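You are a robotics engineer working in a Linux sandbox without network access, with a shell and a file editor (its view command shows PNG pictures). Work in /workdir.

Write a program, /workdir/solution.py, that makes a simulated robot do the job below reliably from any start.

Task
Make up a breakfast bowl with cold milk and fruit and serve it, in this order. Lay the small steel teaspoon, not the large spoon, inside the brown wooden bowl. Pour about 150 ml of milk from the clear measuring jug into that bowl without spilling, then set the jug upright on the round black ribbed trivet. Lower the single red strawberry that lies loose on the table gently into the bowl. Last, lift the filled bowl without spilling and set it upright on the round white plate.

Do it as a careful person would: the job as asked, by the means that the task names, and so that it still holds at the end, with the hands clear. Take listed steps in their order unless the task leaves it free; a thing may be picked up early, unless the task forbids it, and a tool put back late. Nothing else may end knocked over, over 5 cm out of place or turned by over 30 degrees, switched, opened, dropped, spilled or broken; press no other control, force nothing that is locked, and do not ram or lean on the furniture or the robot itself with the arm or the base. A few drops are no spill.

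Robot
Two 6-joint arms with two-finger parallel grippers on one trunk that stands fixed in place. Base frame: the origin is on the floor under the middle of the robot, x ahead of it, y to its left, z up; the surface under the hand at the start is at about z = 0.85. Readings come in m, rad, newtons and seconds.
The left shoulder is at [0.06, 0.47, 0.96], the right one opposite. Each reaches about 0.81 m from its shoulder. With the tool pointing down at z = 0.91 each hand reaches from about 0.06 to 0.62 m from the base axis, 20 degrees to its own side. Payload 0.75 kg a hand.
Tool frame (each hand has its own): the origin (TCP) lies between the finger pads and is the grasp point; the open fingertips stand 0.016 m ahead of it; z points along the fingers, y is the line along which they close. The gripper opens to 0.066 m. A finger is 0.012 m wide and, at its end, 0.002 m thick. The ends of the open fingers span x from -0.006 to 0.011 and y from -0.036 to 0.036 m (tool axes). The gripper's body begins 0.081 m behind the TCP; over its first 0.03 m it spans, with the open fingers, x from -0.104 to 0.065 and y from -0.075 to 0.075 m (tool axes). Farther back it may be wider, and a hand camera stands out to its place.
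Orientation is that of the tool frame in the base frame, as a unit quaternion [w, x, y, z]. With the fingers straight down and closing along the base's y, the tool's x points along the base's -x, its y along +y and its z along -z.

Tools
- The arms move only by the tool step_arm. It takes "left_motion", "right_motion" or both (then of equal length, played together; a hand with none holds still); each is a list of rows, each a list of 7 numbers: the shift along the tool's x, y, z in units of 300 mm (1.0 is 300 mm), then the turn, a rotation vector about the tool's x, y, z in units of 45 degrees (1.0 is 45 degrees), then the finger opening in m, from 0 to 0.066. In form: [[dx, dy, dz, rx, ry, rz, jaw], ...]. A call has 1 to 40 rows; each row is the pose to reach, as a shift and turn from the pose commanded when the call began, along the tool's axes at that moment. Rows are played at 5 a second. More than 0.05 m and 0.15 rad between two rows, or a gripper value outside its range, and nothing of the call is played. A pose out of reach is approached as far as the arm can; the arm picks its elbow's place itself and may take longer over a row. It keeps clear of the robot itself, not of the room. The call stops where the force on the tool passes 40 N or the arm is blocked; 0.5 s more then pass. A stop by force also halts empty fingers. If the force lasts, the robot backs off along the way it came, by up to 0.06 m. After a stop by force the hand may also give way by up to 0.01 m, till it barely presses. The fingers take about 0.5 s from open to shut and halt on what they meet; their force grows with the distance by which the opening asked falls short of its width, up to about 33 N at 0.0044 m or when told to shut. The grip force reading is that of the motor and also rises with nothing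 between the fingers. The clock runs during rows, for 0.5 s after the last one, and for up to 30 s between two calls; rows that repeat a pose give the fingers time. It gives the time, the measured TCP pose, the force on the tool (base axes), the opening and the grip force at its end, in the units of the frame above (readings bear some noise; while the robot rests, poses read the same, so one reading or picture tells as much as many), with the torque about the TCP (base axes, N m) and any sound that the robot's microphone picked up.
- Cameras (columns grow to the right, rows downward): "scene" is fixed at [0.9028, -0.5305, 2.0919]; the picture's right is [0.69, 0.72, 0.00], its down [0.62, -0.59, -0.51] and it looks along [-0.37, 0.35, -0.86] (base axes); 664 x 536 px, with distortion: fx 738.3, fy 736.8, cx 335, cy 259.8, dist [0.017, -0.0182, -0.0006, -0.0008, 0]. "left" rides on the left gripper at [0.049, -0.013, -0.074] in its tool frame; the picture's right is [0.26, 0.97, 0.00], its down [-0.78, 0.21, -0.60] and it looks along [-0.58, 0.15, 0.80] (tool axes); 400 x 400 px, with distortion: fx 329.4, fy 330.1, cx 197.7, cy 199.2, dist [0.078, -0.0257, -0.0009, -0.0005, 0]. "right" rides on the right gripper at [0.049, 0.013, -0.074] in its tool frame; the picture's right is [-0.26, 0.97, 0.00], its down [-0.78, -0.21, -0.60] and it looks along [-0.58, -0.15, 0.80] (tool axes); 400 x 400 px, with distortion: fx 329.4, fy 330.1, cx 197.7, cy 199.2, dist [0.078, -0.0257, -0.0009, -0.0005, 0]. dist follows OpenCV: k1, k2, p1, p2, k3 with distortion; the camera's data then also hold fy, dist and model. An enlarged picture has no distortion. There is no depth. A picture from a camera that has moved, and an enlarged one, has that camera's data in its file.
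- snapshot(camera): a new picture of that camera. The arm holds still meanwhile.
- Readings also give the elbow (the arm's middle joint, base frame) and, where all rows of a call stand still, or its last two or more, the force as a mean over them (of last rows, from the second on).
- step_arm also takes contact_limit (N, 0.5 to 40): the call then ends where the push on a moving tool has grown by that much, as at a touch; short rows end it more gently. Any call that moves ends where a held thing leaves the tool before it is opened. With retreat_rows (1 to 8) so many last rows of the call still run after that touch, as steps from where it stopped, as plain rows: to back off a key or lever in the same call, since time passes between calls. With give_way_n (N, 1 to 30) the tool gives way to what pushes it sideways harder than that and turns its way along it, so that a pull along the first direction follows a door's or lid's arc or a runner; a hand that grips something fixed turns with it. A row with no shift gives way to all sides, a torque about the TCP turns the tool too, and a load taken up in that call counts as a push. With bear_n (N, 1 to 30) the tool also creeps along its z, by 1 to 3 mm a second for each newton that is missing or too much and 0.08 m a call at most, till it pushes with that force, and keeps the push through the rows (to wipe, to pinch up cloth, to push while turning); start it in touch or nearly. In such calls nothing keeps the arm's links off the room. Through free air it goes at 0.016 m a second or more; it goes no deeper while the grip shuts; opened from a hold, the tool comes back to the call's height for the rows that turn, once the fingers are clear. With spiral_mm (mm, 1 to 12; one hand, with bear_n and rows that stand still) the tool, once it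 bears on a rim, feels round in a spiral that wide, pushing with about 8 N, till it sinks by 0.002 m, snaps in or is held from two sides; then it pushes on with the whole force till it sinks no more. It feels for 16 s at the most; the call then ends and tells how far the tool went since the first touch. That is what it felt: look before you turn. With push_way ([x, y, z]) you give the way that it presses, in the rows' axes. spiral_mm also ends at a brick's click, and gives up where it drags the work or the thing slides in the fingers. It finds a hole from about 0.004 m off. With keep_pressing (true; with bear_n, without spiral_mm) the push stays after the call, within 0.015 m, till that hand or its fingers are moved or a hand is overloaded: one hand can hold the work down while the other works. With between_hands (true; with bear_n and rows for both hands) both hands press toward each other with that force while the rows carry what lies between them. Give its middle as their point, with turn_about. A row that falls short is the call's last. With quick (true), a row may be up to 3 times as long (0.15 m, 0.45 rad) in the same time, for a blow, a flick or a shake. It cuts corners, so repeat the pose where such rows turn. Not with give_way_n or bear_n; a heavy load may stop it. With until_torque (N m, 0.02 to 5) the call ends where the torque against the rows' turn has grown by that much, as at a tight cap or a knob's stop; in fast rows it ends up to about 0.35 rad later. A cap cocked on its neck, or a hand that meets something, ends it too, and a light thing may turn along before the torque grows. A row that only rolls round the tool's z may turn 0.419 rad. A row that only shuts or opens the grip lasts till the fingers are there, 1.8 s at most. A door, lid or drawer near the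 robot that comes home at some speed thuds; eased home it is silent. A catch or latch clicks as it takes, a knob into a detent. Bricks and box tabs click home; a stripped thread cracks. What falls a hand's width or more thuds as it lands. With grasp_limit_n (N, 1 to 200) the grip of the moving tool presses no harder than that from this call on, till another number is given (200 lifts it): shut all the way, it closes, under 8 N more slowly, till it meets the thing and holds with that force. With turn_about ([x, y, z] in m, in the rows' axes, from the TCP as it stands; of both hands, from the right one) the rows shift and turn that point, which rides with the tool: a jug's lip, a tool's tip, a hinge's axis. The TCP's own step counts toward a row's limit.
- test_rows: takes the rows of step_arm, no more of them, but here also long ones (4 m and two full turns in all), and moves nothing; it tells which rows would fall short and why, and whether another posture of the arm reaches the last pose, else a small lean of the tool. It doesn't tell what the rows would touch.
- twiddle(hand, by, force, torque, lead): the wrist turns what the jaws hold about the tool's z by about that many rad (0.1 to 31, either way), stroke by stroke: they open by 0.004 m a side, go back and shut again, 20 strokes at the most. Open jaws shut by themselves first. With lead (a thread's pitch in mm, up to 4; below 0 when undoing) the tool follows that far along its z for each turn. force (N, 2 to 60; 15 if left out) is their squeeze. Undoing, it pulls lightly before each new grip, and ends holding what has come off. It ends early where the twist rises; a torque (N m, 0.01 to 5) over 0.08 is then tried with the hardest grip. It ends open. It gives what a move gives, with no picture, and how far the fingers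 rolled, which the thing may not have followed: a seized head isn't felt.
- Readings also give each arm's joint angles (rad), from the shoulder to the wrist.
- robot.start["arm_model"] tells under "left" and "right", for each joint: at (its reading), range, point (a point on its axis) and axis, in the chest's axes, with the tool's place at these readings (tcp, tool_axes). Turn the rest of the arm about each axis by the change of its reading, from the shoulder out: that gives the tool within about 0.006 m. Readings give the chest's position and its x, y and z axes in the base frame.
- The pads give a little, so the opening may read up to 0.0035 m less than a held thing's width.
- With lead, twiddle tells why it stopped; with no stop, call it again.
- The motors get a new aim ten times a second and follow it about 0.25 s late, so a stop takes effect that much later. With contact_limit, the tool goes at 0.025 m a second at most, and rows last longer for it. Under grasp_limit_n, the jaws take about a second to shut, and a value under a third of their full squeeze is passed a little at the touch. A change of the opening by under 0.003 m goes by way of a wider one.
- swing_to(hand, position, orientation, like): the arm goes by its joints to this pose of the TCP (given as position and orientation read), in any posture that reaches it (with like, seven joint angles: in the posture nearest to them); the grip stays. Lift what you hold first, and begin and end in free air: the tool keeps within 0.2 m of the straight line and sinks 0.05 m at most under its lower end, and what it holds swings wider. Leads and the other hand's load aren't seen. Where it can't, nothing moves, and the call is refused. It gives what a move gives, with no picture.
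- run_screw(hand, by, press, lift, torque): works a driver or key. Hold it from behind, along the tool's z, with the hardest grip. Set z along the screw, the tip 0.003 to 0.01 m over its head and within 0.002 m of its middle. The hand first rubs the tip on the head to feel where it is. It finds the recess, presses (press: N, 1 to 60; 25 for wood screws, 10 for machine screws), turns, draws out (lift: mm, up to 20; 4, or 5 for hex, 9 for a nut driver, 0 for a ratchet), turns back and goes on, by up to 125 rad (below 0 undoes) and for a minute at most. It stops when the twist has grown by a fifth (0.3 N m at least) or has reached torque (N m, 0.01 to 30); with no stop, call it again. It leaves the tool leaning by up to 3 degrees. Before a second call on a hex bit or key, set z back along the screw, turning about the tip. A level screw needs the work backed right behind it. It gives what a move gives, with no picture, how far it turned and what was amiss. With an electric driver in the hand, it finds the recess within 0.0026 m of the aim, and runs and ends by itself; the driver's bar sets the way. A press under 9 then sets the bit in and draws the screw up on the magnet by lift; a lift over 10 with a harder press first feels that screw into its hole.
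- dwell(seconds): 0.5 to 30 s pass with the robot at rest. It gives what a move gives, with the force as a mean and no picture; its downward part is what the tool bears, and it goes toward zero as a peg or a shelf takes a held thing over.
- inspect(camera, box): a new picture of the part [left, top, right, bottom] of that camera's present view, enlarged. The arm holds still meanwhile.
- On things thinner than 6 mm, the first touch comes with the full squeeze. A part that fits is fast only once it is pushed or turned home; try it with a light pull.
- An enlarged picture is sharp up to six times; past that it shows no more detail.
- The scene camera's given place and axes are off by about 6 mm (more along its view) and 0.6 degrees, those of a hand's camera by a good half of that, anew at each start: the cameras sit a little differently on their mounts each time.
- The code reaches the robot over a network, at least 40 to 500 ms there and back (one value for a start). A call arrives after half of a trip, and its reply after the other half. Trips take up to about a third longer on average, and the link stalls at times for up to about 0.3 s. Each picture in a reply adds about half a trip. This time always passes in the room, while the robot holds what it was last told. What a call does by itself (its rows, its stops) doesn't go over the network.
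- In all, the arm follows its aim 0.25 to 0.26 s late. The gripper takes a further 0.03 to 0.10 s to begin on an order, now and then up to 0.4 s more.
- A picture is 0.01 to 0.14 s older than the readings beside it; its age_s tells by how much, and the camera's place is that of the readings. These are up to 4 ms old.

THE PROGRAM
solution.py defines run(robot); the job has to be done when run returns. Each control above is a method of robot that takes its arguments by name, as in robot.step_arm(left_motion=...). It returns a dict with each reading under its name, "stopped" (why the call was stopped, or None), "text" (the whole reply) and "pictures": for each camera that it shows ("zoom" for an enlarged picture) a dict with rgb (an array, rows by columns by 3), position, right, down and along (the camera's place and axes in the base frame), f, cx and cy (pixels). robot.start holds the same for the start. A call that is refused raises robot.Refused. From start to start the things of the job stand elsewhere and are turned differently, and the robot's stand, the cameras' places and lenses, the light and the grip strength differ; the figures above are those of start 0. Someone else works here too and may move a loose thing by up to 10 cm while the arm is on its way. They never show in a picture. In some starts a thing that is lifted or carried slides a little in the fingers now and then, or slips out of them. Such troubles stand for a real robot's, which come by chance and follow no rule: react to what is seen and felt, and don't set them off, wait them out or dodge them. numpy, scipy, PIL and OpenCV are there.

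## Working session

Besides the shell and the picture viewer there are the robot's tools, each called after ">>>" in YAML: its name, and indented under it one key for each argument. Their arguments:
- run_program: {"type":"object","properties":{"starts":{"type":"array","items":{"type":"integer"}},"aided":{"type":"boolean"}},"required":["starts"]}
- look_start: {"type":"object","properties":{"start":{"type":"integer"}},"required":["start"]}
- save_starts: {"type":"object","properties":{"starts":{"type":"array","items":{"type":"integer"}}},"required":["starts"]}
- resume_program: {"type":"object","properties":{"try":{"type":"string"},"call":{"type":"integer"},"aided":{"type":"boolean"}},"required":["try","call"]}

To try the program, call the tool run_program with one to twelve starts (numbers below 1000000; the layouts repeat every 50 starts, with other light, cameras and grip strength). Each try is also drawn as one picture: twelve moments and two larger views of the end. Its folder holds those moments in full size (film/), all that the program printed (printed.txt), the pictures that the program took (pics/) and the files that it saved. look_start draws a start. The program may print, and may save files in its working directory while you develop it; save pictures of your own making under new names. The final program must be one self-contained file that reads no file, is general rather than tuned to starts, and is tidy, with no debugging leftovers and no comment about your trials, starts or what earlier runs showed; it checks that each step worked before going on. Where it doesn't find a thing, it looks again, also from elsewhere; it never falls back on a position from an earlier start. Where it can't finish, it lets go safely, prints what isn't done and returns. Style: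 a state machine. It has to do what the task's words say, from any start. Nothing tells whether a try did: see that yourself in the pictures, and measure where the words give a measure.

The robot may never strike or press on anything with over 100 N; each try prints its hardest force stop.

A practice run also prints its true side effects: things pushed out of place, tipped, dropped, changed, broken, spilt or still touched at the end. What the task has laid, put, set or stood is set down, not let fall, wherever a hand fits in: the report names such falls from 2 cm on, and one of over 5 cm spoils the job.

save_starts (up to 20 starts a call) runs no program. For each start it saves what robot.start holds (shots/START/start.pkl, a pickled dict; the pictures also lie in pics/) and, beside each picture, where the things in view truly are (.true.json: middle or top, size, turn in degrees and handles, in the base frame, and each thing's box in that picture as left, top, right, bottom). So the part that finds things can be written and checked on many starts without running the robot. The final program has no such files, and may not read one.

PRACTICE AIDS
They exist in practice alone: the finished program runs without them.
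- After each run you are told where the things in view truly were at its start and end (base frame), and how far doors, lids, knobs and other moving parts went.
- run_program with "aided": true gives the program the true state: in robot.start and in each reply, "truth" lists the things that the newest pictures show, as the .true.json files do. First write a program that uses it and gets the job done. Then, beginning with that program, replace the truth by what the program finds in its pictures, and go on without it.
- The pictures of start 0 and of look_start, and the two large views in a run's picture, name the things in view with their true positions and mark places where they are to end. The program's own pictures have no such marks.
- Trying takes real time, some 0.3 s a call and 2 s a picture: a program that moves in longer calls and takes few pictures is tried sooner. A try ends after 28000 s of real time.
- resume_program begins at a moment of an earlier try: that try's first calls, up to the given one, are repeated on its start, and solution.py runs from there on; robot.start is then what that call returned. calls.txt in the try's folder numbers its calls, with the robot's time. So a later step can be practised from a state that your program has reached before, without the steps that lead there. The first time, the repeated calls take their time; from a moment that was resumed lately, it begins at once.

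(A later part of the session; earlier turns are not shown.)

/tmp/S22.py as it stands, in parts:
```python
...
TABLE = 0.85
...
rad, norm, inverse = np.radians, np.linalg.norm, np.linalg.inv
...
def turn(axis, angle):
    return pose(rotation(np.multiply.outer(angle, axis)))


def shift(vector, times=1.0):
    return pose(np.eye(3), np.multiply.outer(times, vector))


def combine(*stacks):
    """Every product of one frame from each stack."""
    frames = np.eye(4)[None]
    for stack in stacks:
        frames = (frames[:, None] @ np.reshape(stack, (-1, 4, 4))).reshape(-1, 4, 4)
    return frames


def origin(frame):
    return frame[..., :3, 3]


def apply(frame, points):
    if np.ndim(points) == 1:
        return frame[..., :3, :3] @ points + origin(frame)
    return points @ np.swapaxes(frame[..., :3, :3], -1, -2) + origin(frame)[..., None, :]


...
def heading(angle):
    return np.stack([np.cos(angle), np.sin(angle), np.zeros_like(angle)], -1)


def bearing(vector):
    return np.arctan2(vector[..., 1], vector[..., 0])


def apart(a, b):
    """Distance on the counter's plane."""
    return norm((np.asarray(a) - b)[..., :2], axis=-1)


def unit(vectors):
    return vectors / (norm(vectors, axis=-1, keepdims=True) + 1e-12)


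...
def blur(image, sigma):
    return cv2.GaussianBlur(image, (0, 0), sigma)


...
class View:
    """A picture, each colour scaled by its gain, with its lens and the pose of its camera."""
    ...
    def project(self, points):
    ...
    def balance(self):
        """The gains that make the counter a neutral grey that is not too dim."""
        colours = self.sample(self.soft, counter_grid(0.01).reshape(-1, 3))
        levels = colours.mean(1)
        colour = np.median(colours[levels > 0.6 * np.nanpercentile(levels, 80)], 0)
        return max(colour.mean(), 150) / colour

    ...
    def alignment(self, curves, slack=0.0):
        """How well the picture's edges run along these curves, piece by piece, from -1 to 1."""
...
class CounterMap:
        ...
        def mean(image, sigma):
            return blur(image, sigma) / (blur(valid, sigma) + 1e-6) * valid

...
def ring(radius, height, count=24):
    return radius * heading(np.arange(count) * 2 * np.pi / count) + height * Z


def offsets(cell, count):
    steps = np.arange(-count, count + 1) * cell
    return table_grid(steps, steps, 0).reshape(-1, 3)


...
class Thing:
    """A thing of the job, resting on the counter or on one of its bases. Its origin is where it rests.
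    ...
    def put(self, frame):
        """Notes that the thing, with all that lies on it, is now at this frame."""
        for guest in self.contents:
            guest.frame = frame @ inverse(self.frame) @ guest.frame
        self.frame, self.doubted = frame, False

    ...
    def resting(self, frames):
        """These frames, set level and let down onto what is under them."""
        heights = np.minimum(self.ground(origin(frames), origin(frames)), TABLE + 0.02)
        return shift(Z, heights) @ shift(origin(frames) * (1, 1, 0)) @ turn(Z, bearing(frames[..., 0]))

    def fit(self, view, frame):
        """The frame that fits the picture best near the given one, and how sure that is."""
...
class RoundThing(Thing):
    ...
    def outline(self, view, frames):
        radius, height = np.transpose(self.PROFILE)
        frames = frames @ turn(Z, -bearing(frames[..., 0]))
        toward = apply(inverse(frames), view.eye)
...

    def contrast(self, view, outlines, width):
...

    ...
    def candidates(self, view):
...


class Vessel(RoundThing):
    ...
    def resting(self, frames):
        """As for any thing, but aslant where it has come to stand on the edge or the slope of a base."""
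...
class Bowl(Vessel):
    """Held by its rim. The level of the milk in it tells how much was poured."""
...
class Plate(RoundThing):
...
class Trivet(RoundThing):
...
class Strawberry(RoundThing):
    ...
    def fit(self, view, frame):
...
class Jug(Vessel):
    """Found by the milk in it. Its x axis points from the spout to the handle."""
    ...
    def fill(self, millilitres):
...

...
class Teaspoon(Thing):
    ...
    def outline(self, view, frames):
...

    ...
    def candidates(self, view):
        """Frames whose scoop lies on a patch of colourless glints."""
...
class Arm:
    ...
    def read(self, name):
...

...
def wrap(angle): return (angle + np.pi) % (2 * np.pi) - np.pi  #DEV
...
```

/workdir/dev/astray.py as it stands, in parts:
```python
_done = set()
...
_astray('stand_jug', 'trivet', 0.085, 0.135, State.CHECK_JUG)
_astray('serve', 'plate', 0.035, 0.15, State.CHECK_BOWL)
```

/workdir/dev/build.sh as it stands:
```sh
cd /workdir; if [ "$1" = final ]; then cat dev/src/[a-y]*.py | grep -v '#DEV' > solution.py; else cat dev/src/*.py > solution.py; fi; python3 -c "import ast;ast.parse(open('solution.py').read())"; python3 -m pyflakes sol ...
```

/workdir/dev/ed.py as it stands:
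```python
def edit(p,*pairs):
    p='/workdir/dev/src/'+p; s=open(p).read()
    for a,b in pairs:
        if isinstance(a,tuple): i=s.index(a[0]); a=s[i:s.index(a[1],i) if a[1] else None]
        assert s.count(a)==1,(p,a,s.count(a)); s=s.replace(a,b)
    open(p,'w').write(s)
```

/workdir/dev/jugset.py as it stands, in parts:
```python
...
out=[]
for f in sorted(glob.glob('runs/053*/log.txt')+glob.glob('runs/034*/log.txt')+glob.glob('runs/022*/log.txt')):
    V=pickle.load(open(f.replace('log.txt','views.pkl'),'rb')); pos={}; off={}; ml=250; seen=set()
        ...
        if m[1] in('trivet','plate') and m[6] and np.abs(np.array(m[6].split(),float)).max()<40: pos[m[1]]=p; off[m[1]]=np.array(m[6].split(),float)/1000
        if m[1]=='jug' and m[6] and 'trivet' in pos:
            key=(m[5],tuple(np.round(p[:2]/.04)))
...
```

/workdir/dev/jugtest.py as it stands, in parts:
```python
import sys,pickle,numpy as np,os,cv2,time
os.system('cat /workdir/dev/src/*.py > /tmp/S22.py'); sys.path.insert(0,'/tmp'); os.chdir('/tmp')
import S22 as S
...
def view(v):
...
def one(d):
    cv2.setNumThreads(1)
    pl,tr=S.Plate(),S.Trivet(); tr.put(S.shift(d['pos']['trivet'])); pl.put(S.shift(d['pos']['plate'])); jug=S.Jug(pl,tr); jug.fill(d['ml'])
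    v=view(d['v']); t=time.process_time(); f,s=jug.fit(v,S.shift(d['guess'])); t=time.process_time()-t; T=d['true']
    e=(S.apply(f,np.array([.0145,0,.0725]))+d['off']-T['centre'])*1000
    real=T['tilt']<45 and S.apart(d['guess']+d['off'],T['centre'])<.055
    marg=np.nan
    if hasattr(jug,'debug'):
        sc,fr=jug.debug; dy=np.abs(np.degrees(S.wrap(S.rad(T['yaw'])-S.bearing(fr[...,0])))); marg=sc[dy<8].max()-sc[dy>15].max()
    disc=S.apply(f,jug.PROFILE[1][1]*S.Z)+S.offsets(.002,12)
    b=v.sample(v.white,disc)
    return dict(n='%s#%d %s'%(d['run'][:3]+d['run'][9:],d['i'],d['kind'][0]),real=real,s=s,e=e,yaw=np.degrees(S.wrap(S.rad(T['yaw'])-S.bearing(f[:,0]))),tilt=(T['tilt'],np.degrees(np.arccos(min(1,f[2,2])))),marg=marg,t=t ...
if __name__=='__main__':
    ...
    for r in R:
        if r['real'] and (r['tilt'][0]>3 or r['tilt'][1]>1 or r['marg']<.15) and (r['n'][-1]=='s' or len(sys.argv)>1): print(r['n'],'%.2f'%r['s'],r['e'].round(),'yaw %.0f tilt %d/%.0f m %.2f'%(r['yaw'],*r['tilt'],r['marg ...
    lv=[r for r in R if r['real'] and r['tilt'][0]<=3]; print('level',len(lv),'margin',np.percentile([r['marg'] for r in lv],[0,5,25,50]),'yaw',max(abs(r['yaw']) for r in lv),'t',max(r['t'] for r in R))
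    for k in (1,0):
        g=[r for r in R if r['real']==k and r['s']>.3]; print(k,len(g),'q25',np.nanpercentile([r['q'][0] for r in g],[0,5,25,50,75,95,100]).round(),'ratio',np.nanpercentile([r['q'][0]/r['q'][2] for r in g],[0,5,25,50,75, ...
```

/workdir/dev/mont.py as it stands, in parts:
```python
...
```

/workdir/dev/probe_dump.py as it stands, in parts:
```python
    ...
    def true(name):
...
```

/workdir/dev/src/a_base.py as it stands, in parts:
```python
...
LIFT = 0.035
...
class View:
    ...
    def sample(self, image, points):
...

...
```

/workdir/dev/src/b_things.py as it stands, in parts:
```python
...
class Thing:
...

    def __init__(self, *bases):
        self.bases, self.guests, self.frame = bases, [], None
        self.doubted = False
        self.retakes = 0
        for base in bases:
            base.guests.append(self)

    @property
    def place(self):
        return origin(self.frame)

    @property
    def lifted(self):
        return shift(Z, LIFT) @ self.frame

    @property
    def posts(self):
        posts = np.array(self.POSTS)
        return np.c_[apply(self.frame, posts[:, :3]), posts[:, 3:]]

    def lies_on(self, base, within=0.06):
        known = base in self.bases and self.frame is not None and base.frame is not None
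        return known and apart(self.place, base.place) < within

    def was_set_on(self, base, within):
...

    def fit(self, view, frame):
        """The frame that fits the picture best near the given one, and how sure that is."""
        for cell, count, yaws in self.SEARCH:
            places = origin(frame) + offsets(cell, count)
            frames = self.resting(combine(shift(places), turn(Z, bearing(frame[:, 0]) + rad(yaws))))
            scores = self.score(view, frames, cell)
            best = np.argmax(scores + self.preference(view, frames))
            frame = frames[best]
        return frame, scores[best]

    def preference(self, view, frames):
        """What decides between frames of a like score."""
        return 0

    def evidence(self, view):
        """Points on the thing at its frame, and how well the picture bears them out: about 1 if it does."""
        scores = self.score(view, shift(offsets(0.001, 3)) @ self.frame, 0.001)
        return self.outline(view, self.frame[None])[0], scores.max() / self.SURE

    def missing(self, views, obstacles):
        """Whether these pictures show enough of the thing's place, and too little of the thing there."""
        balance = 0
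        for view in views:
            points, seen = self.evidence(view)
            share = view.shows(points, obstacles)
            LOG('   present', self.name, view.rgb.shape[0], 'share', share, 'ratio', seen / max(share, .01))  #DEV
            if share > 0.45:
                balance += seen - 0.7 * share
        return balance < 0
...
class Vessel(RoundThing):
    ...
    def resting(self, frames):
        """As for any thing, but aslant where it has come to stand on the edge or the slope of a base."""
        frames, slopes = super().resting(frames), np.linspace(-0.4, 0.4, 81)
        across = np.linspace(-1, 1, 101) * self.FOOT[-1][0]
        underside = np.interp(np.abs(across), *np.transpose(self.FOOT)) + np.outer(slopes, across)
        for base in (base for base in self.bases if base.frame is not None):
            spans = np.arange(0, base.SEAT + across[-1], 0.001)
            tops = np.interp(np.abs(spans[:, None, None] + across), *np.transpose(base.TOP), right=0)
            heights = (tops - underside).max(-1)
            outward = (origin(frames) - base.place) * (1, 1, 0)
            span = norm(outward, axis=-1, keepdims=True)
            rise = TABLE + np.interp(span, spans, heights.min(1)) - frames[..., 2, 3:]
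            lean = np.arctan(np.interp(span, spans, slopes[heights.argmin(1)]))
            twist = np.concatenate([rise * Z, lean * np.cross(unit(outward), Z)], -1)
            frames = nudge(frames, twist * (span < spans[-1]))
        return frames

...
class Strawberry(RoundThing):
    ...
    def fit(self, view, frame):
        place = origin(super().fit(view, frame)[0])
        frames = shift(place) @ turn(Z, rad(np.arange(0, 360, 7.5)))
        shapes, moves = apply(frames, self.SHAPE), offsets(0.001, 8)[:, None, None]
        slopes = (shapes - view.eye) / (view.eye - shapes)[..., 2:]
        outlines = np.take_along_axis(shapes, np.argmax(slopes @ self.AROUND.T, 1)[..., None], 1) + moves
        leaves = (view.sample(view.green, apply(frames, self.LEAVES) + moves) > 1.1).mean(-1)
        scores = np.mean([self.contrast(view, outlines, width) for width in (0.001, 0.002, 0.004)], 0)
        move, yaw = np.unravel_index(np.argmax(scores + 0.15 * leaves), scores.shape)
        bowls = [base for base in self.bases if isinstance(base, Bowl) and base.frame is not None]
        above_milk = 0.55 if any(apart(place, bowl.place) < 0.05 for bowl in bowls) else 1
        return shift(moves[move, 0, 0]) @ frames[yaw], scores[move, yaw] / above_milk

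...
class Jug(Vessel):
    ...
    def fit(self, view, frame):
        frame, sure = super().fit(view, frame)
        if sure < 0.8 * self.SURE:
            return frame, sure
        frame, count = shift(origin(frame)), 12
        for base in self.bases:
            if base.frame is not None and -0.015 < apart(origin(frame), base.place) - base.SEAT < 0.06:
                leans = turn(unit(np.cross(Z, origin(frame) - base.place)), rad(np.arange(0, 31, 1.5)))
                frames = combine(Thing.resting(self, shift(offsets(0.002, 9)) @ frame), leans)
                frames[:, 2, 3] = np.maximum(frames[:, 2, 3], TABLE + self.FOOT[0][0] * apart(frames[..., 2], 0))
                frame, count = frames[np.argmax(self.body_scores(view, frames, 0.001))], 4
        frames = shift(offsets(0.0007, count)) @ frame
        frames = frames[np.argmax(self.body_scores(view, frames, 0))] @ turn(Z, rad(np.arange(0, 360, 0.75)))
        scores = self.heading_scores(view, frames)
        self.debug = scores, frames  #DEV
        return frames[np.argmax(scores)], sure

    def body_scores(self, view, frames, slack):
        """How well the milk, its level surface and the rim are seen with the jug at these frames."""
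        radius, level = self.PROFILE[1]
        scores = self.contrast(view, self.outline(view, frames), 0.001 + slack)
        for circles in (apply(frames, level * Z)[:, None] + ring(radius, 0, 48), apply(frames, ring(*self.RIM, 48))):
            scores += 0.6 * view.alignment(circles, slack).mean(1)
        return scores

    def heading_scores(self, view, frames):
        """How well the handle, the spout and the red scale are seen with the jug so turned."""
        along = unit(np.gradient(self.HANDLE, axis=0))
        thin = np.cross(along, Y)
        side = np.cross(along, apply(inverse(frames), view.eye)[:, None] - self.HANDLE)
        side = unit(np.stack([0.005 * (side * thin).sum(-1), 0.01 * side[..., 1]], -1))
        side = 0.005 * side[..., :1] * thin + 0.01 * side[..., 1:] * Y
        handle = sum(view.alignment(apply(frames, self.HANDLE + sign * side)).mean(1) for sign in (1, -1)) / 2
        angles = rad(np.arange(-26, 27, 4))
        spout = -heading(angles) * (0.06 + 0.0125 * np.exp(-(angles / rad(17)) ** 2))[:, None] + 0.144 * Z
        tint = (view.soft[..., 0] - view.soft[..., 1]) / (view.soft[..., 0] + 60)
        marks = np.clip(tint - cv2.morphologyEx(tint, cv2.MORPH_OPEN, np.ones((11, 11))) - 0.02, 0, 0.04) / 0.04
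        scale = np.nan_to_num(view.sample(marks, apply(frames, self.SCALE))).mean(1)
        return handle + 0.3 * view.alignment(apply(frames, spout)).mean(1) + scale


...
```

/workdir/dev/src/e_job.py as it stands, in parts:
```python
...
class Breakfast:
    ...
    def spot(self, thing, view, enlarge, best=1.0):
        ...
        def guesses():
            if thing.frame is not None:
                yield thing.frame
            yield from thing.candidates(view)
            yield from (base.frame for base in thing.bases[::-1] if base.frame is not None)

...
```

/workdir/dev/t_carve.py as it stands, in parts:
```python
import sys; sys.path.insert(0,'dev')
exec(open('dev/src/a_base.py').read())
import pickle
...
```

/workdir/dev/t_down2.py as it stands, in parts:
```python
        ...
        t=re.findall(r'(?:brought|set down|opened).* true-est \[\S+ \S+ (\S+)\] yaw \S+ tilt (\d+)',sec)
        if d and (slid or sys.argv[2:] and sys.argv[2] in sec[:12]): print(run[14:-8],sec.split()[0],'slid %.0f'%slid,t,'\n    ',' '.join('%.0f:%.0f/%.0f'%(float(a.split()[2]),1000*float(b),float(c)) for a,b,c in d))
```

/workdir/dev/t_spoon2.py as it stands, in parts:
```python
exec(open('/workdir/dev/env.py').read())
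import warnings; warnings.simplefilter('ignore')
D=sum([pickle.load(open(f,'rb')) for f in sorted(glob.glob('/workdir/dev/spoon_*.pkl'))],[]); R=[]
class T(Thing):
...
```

```bash
cd /workdir && cat > /tmp/jx.py <<'E'
import sys,warnings; warnings.simplefilter('ignore'); sys.path.insert(0,'/workdir/dev')
from jugtest import *
from S22 import *
def two(d):
    cv2.setNumThreads(1)
    T=d['true']
    if not(T['tilt']<45 and S.apart(d['guess']+d['off'],T['centre'])<.055) or d['kind']!='scene': return
    pl,tr=S.Plate(),S.Trivet(); tr.put(S.shift(d['pos']['trivet'])); pl.put(S.shift(d['pos']['plate'])); self=jug=S.Jug(pl,tr); jug.fill(d['ml'])
    v=view(d['v']); frame,s=Thing.fit(jug,v,S.shift(d['guess'])); frame=shift(origin(frame)); base=tr
    if not -0.015 < apart(origin(frame), base.place) - base.SEAT < 0.06: return
    ang=np.arange(0,31,1.5); leans = turn(unit(np.cross(Z, origin(frame) - base.place)), rad(ang))
    pl_=shift(offsets(0.002, 9)) @ frame
    frames = combine(Thing.resting(self, pl_), leans)
    frames[:, 2, 3] = np.maximum(frames[:, 2, 3], TABLE + self.FOOT[0][0] * apart(frames[..., 2], 0))
    dev=np.degrees(norm(self.resting(frames)[...,2]-frames[...,2],axis=1))
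    radius, level = self.PROFILE[1]
    c=self.contrast(v, self.outline(v, frames), 0.002); m=v.alignment(apply(frames, level * Z)[:, None] + ring(radius, 0, 48),.001).mean(1)
    r=v.alignment(apply(frames, ring(*self.RIM, 48)),.001).mean(1)
    v.slants=v.slants-blur(v.slants,10); r2=v.alignment(apply(frames, ring(*self.RIM, 48)),.001).mean(1)
    e=norm(apply(frames,.0725*Z)+.0145*heading(rad(T['yaw']))+d['off']-T['centre'],axis=1)*1000
    return d['run'][9:]+'#%d'%d['i'],c,m,r,r2,dev,e,np.tile(ang,len(pl_))-T['tilt']
R=[r for r in Pool(8).map(two,D) if r]; print([r[0] for r in R])
for rr in (3,4):
 for wc,wm,wr,wp in ((1,.6,.6,.1),(1,.6,2,0),(1,.6,2,.1),(1,.6,2,.2),(1,.6,4,.2),(0,1,2,.1)):
    b=[np.argmax(wc*r[1]+wm*r[2]+wr*r[rr]-wp*np.minimum(r[5]/12,1)) for r in R]
    print(rr,wc,wm,wr,wp,' '.join('%.0f/%.0f'%(r[6][i],r[7][i]) for r,i in zip(R,b)))
E
python3 /tmp/jx.py
```

```text
['1001#87', '1002#103', '1004#86', '1006#82', '1006#89', '1007#85', '1007#97', '1007#109', '1007#121', '1008#88', '1009#90', '1009#92', '1009#108', '1010#86', '1031#81', '1031#83', '1031#97', '1031#99', '1031#116', '1031#118']
3 1 0.6 0.6 0.1 1/2 7/-2 2/2 3/-2 4/-0 3/-0 3/-0 3/-0 3/-0 4/-2 3/-0 3/-0 3/-2 4/-1 20/-22 20/-22 5/0 15/-16 15/-16 15/-16
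3 1 0.6 2 0 1/0 7/-0 1/0 5/-1 6/1 3/-0 3/-0 3/-0 3/-0 4/-2 3/-0 3/-0 4/-2 3/-1 6/0 9/-2 5/0 5/0 5/0 5/0
3 1 0.6 2 0.1 1/0 7/-4 1/0 5/-1 6/1 3/-0 3/-0 3/-0 3/-0 4/-2 3/-0 3/-0 4/-2 3/-1 12/-12 11/-12 5/0 5/0 5/0 5/0
3 1 0.6 2 0.2 1/0 7/-4 1/0 5/-1 6/1 3/-0 3/-0 3/-0 3/-0 4/-2 3/-0 3/-0 4/-2 3/-1 12/-12 11/-12 5/0 5/0 5/0 5/0
3 1 0.6 4 0.2 1/0 7/-4 1/0 5/-1 6/1 3/-0 3/-0 3/-0 3/-0 4/-2 3/-0 3/-0 4/-2 2/-1 7/0 11/-12 5/0 5/0 5/0 5/0
3 0 1 2 0.1 1/0 7/-4 1/0 5/-1 6/1 3/-0 3/-0 3/-0 3/-0 2/0 3/-0 3/-0 4/-2 3/-1 9/-8 9/-8 7/-3 7/-3 5/0 5/0
4 1 0.6 0.6 0.1 1/2 17/-14 2/2 12/-14 7/-10 3/-0 3/-0 3/-0 3/-0 4/-2 17/-14 17/-14 22/-18 4/-1 20/-22 20/-22 15/-16 15/-16 15/-16 15/-16
4 1 0.6 2 0 1/0 7/-2 1/0 5/-1 6/1 3/-0 3/-0 3/-0 3/-0 4/-2 3/-0 3/-0 4/-2 3/-1 25/-26 15/-14 5/0 5/0 5/0 5/0
4 1 0.6 2 0.1 1/0 7/-4 1/0 5/-1 6/1 3/-0 3/-0 3/-0 3/-0 4/-2 3/-0 3/-0 4/-2 3/-1 20/-22 21/-24 5/0 5/0 5/0 5/0
4 1 0.6 2 0.2 1/0 7/-4 1/0 5/-1 6/1 3/-0 3/-0 3/-0 3/-0 4/-2 3/-0 3/-0 4/-2 3/-1 20/-22 20/-22 5/0 5/0 5/0 5/0
4 1 0.6 4 0.2 1/0 7/-4 1/0 5/-1 6/1 3/-0 3/-0 3/-0 3/-0 4/-2 3/-0 3/-0 4/-2 3/-1 13/-14 11/-12 5/0 5/0 5/0 5/0
4 0 1 2 0.1 1/0 7/-4 1/0 5/-1 6/1 3/-0 3/-0 3/-0 3/-0 2/0 3/-0 3/-0 4/-2 3/-1 9/-8 9/-8 7/-6 5/0 5/0 5/0
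```

```bash
cd /workdir && python3 - <<'E'
exec(open('dev/ed.py').read())
s=open('dev/src/b_things.py').read()
a=s.index("        frame, sure = super().fit(view, frame)\n        if sure < 0.8"); b=s.index("    def heading_scores")
s=s[:a]+'''        frame, sure = super().fit(view, frame)
        if sure < 0.8 * self.SURE:
            return frame, sure
        frame, span, rim = shift(origin(frame)), 12, 0.6
        for base in self.bases:
            if base.frame is not None and -0.015 < apart(origin(frame), base.place) - base.SEAT < 0.06:
                leans = turn(unit(np.cross(Z, origin(frame) - base.place)), rad(np.arange(0, 31, 1.5)))
                frames = combine(Thing.resting(self, shift(offsets(0.002, 9)) @ frame), leans)
                frames[:, 2, 3] = np.maximum(frames[:, 2, 3], TABLE + self.FOOT[0][0] * apart(frames[..., 2], 0))
                span, rim = 3, 2.5  # On the edge of a base, its rim tells best how it leans.
                frame = self.likeliest(view, frames, rim, 0.001)
        frame = self.likeliest(view, shift(offsets(0.0007, span)) @ frame, rim)
        frames = frame @ turn(Z, rad(np.arange(0, 360, 0.75)))
        scores = self.heading_scores(view, frames)
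        self.debug = scores, frames  #DEV
        return frames[np.argmax(scores)], sure

    def likeliest(self, view, frames, rim, slack=0.0):
        """The frame at which the milk, its level surface and, with this weight, the rim are seen best."""
        radius, level = self.PROFILE[1]
        scores = self.contrast(view, self.outline(view, frames), 0.001 + slack)
        scores += 0.6 * view.alignment(apply(frames, level * Z)[:, None] + ring(radius, 0, 48), slack).mean(1)
        scores += rim * view.alignment(apply(frames, ring(*self.RIM, 48)), slack).mean(1)
        return frames[np.argmax(scores)]

'''+s[b:]
open('dev/src/b_things.py','w').write(s)
E
sed -i "s#glob.glob('runs/022\*/log.txt')#glob.glob('runs/022*/log.txt')+glob.glob('runs/01[5-9]*/log.txt')#" dev/jugset.py; python3 dev/jugset.py
cat > /tmp/jh.py <<'E'
import sys,warnings; warnings.simplefilter('ignore'); sys.path.insert(0,'/workdir/dev')
from jugtest import *
from S22 import *
def two(d):
    cv2.setNumThreads(1)
    T=d['true']
    if not(T['tilt']<45 and S.apart(d['guess']+d['off'],T['centre'])<.055) or d['kind']!='scene': return
    pl,tr=S.Plate(),S.Trivet(); tr.put(S.shift(d['pos']['trivet'])); pl.put(S.shift(d['pos']['plate'])); self=jug=S.Jug(pl,tr); jug.fill(d['ml'])
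    v=view(d['v']); f,s=jug.fit(v,S.shift(d['guess']))
    if not hasattr(jug,'debug'): return
    s0,fr=jug.debug; dy=np.abs(np.degrees(S.wrap(S.rad(T['yaw'])-S.bearing(fr[...,0])))); out=[s0]; sl=v.slants
    for sig,k in ((6,1),(10,1),(16,1)):
        v.slants=sl-k*blur(sl,sig); out.append(jug.heading_scores(v,fr))
    m=np.ones(sl.shape[:2],np.float32); cv2.fillConvexPoly(m,cv2.convexHull(v.project(tr.place+ring(.093,.015,40)).astype(np.int32)),0); m=m[...,None]
    for k,sig in ((0,10),(.5,10),(1,10),(.7,6)):
        v.slants=sl*m+k*(1-m)*(sl-blur(sl,sig)); out.append(jug.heading_scores(v,fr))
    return apart(origin(f),tr.place),[o[dy<8].max()-o[dy>15].max() for o in out]
R=[r for r in Pool(8).map(two,D) if r]
for lo,hi in ((0,.06),(.06,.16),(.16,1)):
    M=np.array([r[1] for r in R if lo<=r[0]<hi]); print(lo,len(M),'wrong',(M<0).sum(0),'min',M.min(0).round(2),'q10',np.percentile(M,10,0).round(2))
E
python3 /tmp/jh.py
```

```text
296
0 66 wrong [5 2 1 2 8 2 2 2] min [-0.35 -0.04 -0.01 -0.03 -0.23 -0.21 -0.15 -0.2 ] q10 [ 0.05  0.04  0.1   0.14 -0.02  0.09  0.13  0.08]
0.06 22 wrong [4 3 2 4 0 3 4 3] min [-0.25 -0.07 -0.05 -0.04  0.   -0.02 -0.05 -0.02] q10 [-0.23 -0.01  0.01 -0.01  0.02 -0.01 -0.02 -0.01]
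0.16 2 wrong [0 0 0 0 0 0 0 0] min [0.3  0.12 0.18 0.22 0.3  0.3  0.3  0.3 ] q10 [0.31 0.12 0.19 0.23 0.31 0.31 0.31 0.31]
```

```bash
cd /workdir && grep -E "fit (jug|trivet)" runs/053_start1004/log.txt | head -4; python3 - <<'E'
import pickle,numpy as np
D=pickle.load(open('/tmp/jugset.pkl','rb'))
for d in D:
    if d['run']=='053_start1004': print(d['i'],d['guess'],d['off'],d['true']['centre'],d['true']['tilt'],d['ml'])
E
```

```text
   fit trivet scene 0.6446 [0.648 0.268 0.85 ] [-1.7 0.0 0.0 | 0.0 0.0 0.0] #7
   fit jug scene 0.7139 [0.39  0.261 0.85 ] [4.0 4.9 0.0 | -0.0 -0.0 -111.7] #9 true-est [-21 2 -0] yaw -0 tilt 0/0.0
   fit jug scene 0.7164 [0.39  0.261 0.85 ] [0.0 -0.1 0.0 | 0.0 0.0 0.0] #36 true-est [-21 2 -0] yaw -0 tilt 0/0.0
   fit trivet scene 0.6508 [0.649 0.268 0.85 ] [0.6 0.0 0.0 | 0.0 0.0 0.0] #37 true-est [-17 3 0] yaw -39 tilt 0/0.0
86 [0.548 0.17  0.85 ] [-0.017  0.003  0.   ] [0.521, 0.162, 0.922] 0 107.68090000000001
106 [0.646 0.26  0.868] [-0.016  0.003  0.   ] [0.622, 0.251, 0.94] 0 107.68090000000001
```

```bash
cd /workdir && md5sum solution.py && python3 - <<'E'
s=open('dev/jugset.py').read()
s=s.replace("        if m[1]=='jug' and m[6] and 'trivet' in pos:","        if m[1] in('trivet','plate') and not m[6] and float(m[3])>.4: pos[m[1]]=p; off.setdefault(m[1],off.get('plate',np.zeros(3)))\n        if m[1]=='jug' and m[6] and 'trivet' in pos and 'plate' in pos:")
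open('dev/jugset.py','w').write(s)
s=open('/tmp/jh.py').read()
s=s.replace("((6,1),(10,1),(16,1))","((10,.5),(10,.75),(10,1),(13,1))").replace("((0,10),(.5,10),(1,10),(.7,6))","((.3,10),)")
open('/tmp/jh.py','w').write(s)
E
python3 dev/jugset.py && python3 /tmp/jh.py; grep -h -B0 -A14 "TROUBLE the jug is no longer" runs/0[0-3]*/log.txt | grep "fit jug" | head -8
```

```text
9bb2d96e77f5c349510ccb9a943f817b  solution.py
436
0 66 wrong [5 3 2 1 2 5] min [-0.35 -0.18 -0.1  -0.01 -0.02 -0.23] q10 [0.05 0.09 0.11 0.1  0.12 0.05]
0.06 22 wrong [4 4 4 2 2 3] min [-0.25 -0.14 -0.09 -0.05 -0.04 -0.01] q10 [-0.23 -0.11 -0.05  0.01  0.    0.  ]
0.16 138 wrong [0 0 0 0 0 0] min [0.08 0.06 0.04 0.02 0.05 0.08] q10 [0.21 0.19 0.18 0.15 0.17 0.21]
   fit jug scene 0.7933 [0.398 0.171 0.85 ] [0.0 0.0 0.0 | 0.0 0.0 0.0] #48 true-est [6 -11 -0] yaw 0 tilt 0/0.0
   fit jug hand 0.0651 [0.408 0.139 0.85 ] [9.3 -32.7 0.0 | 0.0 0.0 0.0] #49 true-est [-3 22 -0] yaw 0 tilt 0/0.0
   fit jug scene 0.3199 [0.398 0.171 0.85 ] [0.0 -0.7 0.0 | 0.0 0.0 0.0] #50 true-est [6 -10 -0] yaw 0 tilt 0/0.0
   fit jug scene 0.7936 [0.398 0.171 0.85 ] [0.0 0.0 0.0 | 0.0 0.0 0.0] #53 true-est [6 -11 -0] yaw 0 tilt 0/0.0
   fit jug hand 0.0713 [0.402 0.136 0.85 ] [3.7 -35.2 0.0 | 0.0 0.0 0.0] #54 true-est [2 24 -0] yaw 0 tilt 0/0.0
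   fit jug scene 0.2577 [0.401 0.172 0.85 ] [2.4 0.6 0.0 | 0.0 0.0 0.0] #55 true-est [4 -11 -0] yaw 0 tilt 0/0.0
   fit jug scene 0.7936 [0.398 0.171 0.85 ] [0.0 0.0 0.0 | 0.0 0.0 0.0] #58 true-est [6 -11 -0] yaw 0 tilt 0/0.0
   fit jug hand 0.0659 [0.407 0.139 0.85 ] [8.7 -32.2 0.0 | 0.0 0.0 0.0] #59 true-est [-3 21 -0] yaw 0 tilt 0/0.0
```

```bash
cd /workdir && python3 - <<'E'
exec(open('dev/ed.py').read())
edit('a_base.py',("""    @property
    def eye(self):
""","""    def unribbed(self):
        \"\"\"The same view, in which an edge counts only as far as it does not run with those about it.\"\"\"
        other = copy.copy(self)
        other.slants = self.slants - blur(self.slants, 12)
        return other

    @property
    def eye(self):
"""))
s=open('dev/src/b_things.py').read()
a=s.index("    def fit(self, view, frame):\n        frame, sure = super().fit(view, frame)\n        if sure < 0.8"); b=s.index("    def likeliest")
s=s[:a]+'''    def fit(self, view, frame):
        """Unlike the gaps between ribs, milk is bright all over."""
        frame, sure = super().fit(view, frame)
        inside = np.nan_to_num(view.sample(view.white, origin(frame) + self.PROFILE[1][1] * Z + offsets(0.002, 12)))
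        self.dim = np.percentile(view.white, 75) - np.percentile(inside, 35)  #DEV
        if np.percentile(inside, 35) < np.percentile(view.white, 75) - 0.3:
            return frame, 0
        if sure < 0.8 * self.SURE:
            return frame, sure
        near = [base for base in self.known_bases if apart(origin(frame), base.place) < base.SEAT + 0.06]
        frames = self.stance(view, shift(origin(frame)), near) @ turn(Z, rad(np.arange(0, 360, 0.75)))
        scores = self.heading_scores(view.unribbed() if near else view, frames)
        self.debug = scores.copy(), frames  #DEV
        if self.frame is not None and not self.doubted:
            scores += 0.1 * (frames[..., 0] @ self.frame[:, 0] > 0.85)
        return frames[np.argmax(scores)], sure

    def stance(self, view, frame, bases):
        """Just where it stands and, on the edge of one of these bases, how it leans; the rim tells that best."""
        for base in bases:
            if apart(origin(frame), base.place) > base.SEAT - 0.015:
                leans = turn(unit(np.cross(Z, origin(frame) - base.place)), rad(np.arange(0, 31, 1.5)))
                frames = combine(Thing.resting(self, shift(offsets(0.002, 9)) @ frame), leans)
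                frames[:, 2, 3] = np.maximum(frames[:, 2, 3], TABLE + self.FOOT[0][0] * apart(frames[..., 2], 0))
                return self.likeliest(view, shift(offsets(0.0007, 3)) @ self.likeliest(view, frames, 2.5, 0.001), 2.5)
        return self.likeliest(view, shift(offsets(0.0007, 12)) @ frame, 0.6)

'''+s[b:]
open('dev/src/b_things.py','w').write(s)
edit('b_things.py',
("""    @property
    def lifted(self):
        return shift(Z, LIFT) @ self.frame
""","""    @property
    def lifted(self):
        return shift(Z, LIFT) @ self.frame

    @property
    def known_bases(self):
        return [base for base in self.bases if base.frame is not None]
"""),
("""        known = base in self.bases and self.frame is not None and base.frame is not None
        return known and apart(self.place, base.place) < within
""","""        return self.frame is not None and base in self.known_bases and apart(self.place, base.place) < within
"""),
("""        for base in self.bases:
            if base.frame is not None:
                top = base.place[2] + np.interp(apart(points, base.place), *np.transpose(base.TOP), right=-1)
                heights = np.maximum(heights, top * (apart(places, base.place) < base.SEAT))
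""","""        for base in self.known_bases:
            top = base.place[2] + np.interp(apart(points, base.place), *np.transpose(base.TOP), right=-1)
            heights = np.maximum(heights, top * (apart(places, base.place) < base.SEAT))
"""),
("        for base in (base for base in self.bases if base.frame is not None):\n","        for base in self.known_bases:\n"),
("[base for base in self.bases if isinstance(base, Bowl) and base.frame is not None]","[base for base in self.known_bases if isinstance(base, Bowl)]"))
edit('e_job.py',("(base.frame for base in thing.bases[::-1] if base.frame is not None)","(base.frame for base in thing.known_bases[::-1])"))
s=open('dev/jugtest.py').read()
s=s.replace("import sys,pickle","import warnings; warnings.simplefilter('ignore')\nimport sys,pickle").replace("marg=marg,t=t,","marg=marg,t=t,dim=jug.dim,ontr=S.apart(S.origin(f),tr.place)<.06,")
a=s.index("    for k in (1,0):")
s=s[:a]+"    print('dim real',np.sort([r['dim'] for r in R if r['real']])[-8:].round(2),'false on trivet',np.sort([r['dim'] for r in R if not r['real'] and r['ontr']]).round(2))\n"
s=s.replace("r['marg']<.15","r['marg']<.03 or r['s']<.4")
open('dev/jugtest.py','w').write(s)
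E
python3 dev/jugtest.py all 2>&1 | tail -60
```

```text
019111#97 s 0.88 [-3.  2.  1.] yaw -5 tilt 0/0 m 0.00
0341134#81 s 0.86 [-11.   1.   1.] yaw -43 tilt 0/0 m -0.01
0531001#87 s 0.48 [ 0. -0.  0.] yaw 0 tilt 12/12 m 0.46
0531002#103 s 0.59 [-1.  5.  0.] yaw -3 tilt 23/22 m 0.19
0531006#82 s 0.56 [ 3. -0. -0.] yaw 0 tilt 16/15 m 0.15
0531006#89 s 0.58 [3. 2. 1.] yaw 0 tilt 17/18 m 0.22
0531007#85 s 0.82 [-23.  -6.  -0.] yaw -119 tilt 14/13 m -0.00
0531007#97 s 0.82 [-23.  -5.  -0.] yaw -119 tilt 14/13 m -0.04
0531007#109 s 0.82 [ 1. -0. -1.] yaw 0 tilt 14/13 m 0.01
0531007#121 s 0.82 [ 1. -0. -1.] yaw 0 tilt 14/13 m 0.02
0531008#88 s 0.63 [-3.  0. -1.] yaw -1 tilt 12/10 m 0.11
0531009#90 s 0.41 [-0. -2.  1.] yaw 1 tilt 20/19 m 0.37
0531009#92 s 0.41 [-1. -2.  1.] yaw -0 tilt 20/19 m 0.44
0531009#96 h 0.46 [  5. -31.  -5.] yaw -159 tilt 20/16 m -0.02
0531009#108 s 0.41 [-1. -4.  0.] yaw 1 tilt 21/19 m 0.27
0531010#86 s 0.56 [ 2. -2.  0.] yaw 1 tilt 13/12 m 0.35
0531031#81 s 0.46 [-3.  4.  1.] yaw -11 tilt 28/28 m 0.13
0531031#83 s 0.47 [-1.  2.  1.] yaw 2 tilt 28/28 m 0.15
0531031#97 s 0.45 [-1. -1.  1.] yaw 1 tilt 27/27 m 0.38
0531031#99 s 0.35 [-1. -1.  1.] yaw 1 tilt 27/27 m 0.23
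0531031#103 h 0.38 [50.  2. -1.] yaw 52 tilt 27/0 m -0.46
0531031#104 h 0.44 [12.  4. -0.] yaw 17 tilt 27/13 m -0.20
0531031#116 s 0.36 [-1. -1.  1.] yaw 0 tilt 27/27 m 0.18
0531031#118 s 0.37 [-1. -1.  1.] yaw 1 tilt 27/27 m 0.16
level 207 margin [-0.013  0.116  0.243  0.355] yaw 43.25000000000001 t 0.4594244869999997
dim real [0.02 0.03 0.03 0.03 0.03 0.04 0.04 0.04] false on trivet [0.52 0.52 0.57 0.57 0.61 0.62 0.62 0.62 0.63 0.63 0.63 0.63 0.64 0.64 0.64 0.64 0.64 0.64 0.65 0.65 0.65 0.65 0.65 0.65 0.65 0.65 0.66 0.67 0.68 0.68 0.7  0.72 0.73 0.73 0.74 0.75 0.76 0.76 5.47]
```

```bash
cd /workdir && python3 - <<'E'
s=open('dev/jugtest.py').read()
s=s.replace("dim=jug.dim,","dim=jug.dim,rim=v.alignment(S.apply(f,S.ring(*jug.RIM,48))).mean(),")
s+="""    print('rim leaning',[(r['n'][-1],round(r['rim'],2)) for r in R if r['real'] and r['tilt'][0]>3])
    print('rim level',np.percentile([r['rim'] for r in lv],[0,5,50,100]).round(2),'false',np.sort([r['rim'] for r in R if not r['real'] and r['s']>.32])[-8:].round(2))
"""
open('dev/jugtest.py','w').write(s)
E
python3 dev/jugtest.py all 2>&1 | tail -2
cat > /tmp/wide.py <<'E'
import warnings; warnings.simplefilter('ignore')
import sys,pickle,glob,json,numpy as np,os,cv2
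sys.path.insert(0,'/tmp'); os.chdir('/tmp')
import S22 as S, S21 as O
from multiprocessing import Pool
def one(p):
    cv2.setNumThreads(1)
    st=pickle.load(open(p,'rb')); out=[]
    for M in (O,S):
        v=M.View(st['pictures']['scene']); v=M.View(st['pictures']['scene'],v.balance())
        pl,tr=M.Plate(),M.Trivet(); th=[pl,tr,M.Bowl(pl,tr),M.Jug(pl,tr)]
        for t in th:
            f,s=max((t.fit(v,g) for g in t.candidates(v)),key=lambda x:x[1]); t.put(f)
        th[3].fit(v,f)
        out.append(np.array([t.place for t in th]))
    return np.abs(out[0]-out[1]).max(),th[3].dim,p
R=Pool(8).map(one,sorted(glob.glob('/workdir/shots/1[01]??/start.pkl')))
print(len(R),sorted(R)[-3:],np.sort([r[1] for r in R])[-5:])
E
python3 /tmp/wide.py
```

```text
rim leaning [('s', 0.4), ('s', 0.52), ('s', 0.51), ('s', 0.54), ('s', 0.46), ('s', 0.48), ('s', 0.49), ('s', 0.5), ('s', 0.41), ('s', 0.53), ('s', 0.52), ('h', 0.25), ('s', 0.38), ('s', 0.22), ('s', 0.35), ('s', 0.26), ('s', 0.39), ('s', 0.44), ('h', 0.42), ('h', 0.23), ('s', 0.41), ('s', 0.43)]
rim level [0.03 0.2  0.44 0.62] false [0.35 0.35 0.36 0.38 0.45 0.49 0.53 0.64]
200 [(0.0, 0.021259308, '/workdir/shots/1044/start.pkl'), (0.0, 0.027415752, '/workdir/shots/1193/start.pkl'), (0.3013000000000003, 0.18255234, '/workdir/shots/1059/start.pkl')] [0.012 0.015 0.021 0.027 0.183]
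```

```bash
cd /tmp && cat > /tmp/w2.py <<'E'
import warnings; warnings.simplefilter('ignore')
import sys,pickle,json,glob,numpy as np
import S22 as S, S21 as O
st=pickle.load(open('/workdir/shots/1059/start.pkl','rb'))
T=json.load(open(glob.glob('/workdir/shots/1059/pics/*scene*.true.json')[0])); T=T if isinstance(T,list) else list(T.values())[0]
print([(t['name'],t.get('centre')) for t in T if t['name'] in('measuring jug','side plate')])
for M in (O,S):
    v=M.View(st['pictures']['scene']); v=M.View(st['pictures']['scene'],v.balance())
    pl,tr=M.Plate(),M.Trivet(); th=[pl,tr,M.Bowl(pl,tr),M.Jug(pl,tr)]
    for t in th[:3]:
        f,s=max((t.fit(v,g) for g in t.candidates(v)),key=lambda x:x[1]); t.put(f)
    for g in th[3].candidates(v):
        f,s=th[3].fit(v,g); print(M.__name__,f[:3,3],s,getattr(th[3],'dim',0))
E
python3 /tmp/w2.py; cd /workdir; grep "fit jug" runs/034_start1059/log.txt | cut -c1-60; python3 dev/mont.py 1 500 shots/1059/pics/*scene.png
```

```text
   fit jug scene 0.4908 [0.333 0.186 0.85 ] [1.4 2.3 0.0 | 0
   fit jug scene 0.4995 [0.333 0.186 0.85 ] [0.0 0.0 0.0 | 0
   fit jug scene 0.8025 [0.591 0.265 0.868] [-3.3 2.6 0.0 | Traceback (most recent call last):
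  File "/tmp/w2.py", line 6, in <module>
    print([(t['name'],t.get('centre')) for t in T if t['name'] in('measuring jug','side plate')])
                                                ^
TypeError: 'float' object is not iterable
```

View /tmp/m.png

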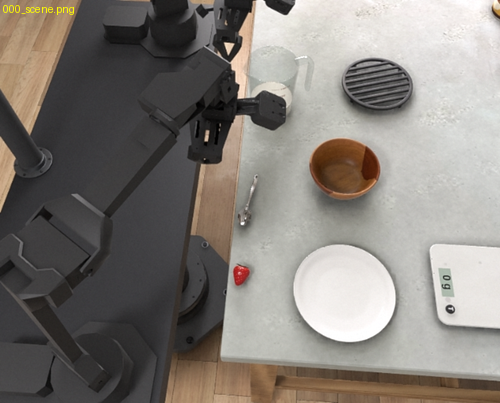

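```bash
cd /workdir && sh dev/build.sh && sed -i "s/'plate', 0.035, 0.15/'plate', 0.05, 0.095/" dev/astray.py && cat dev/astray.py >> solution.py
```

```text
1834 solution.py
```

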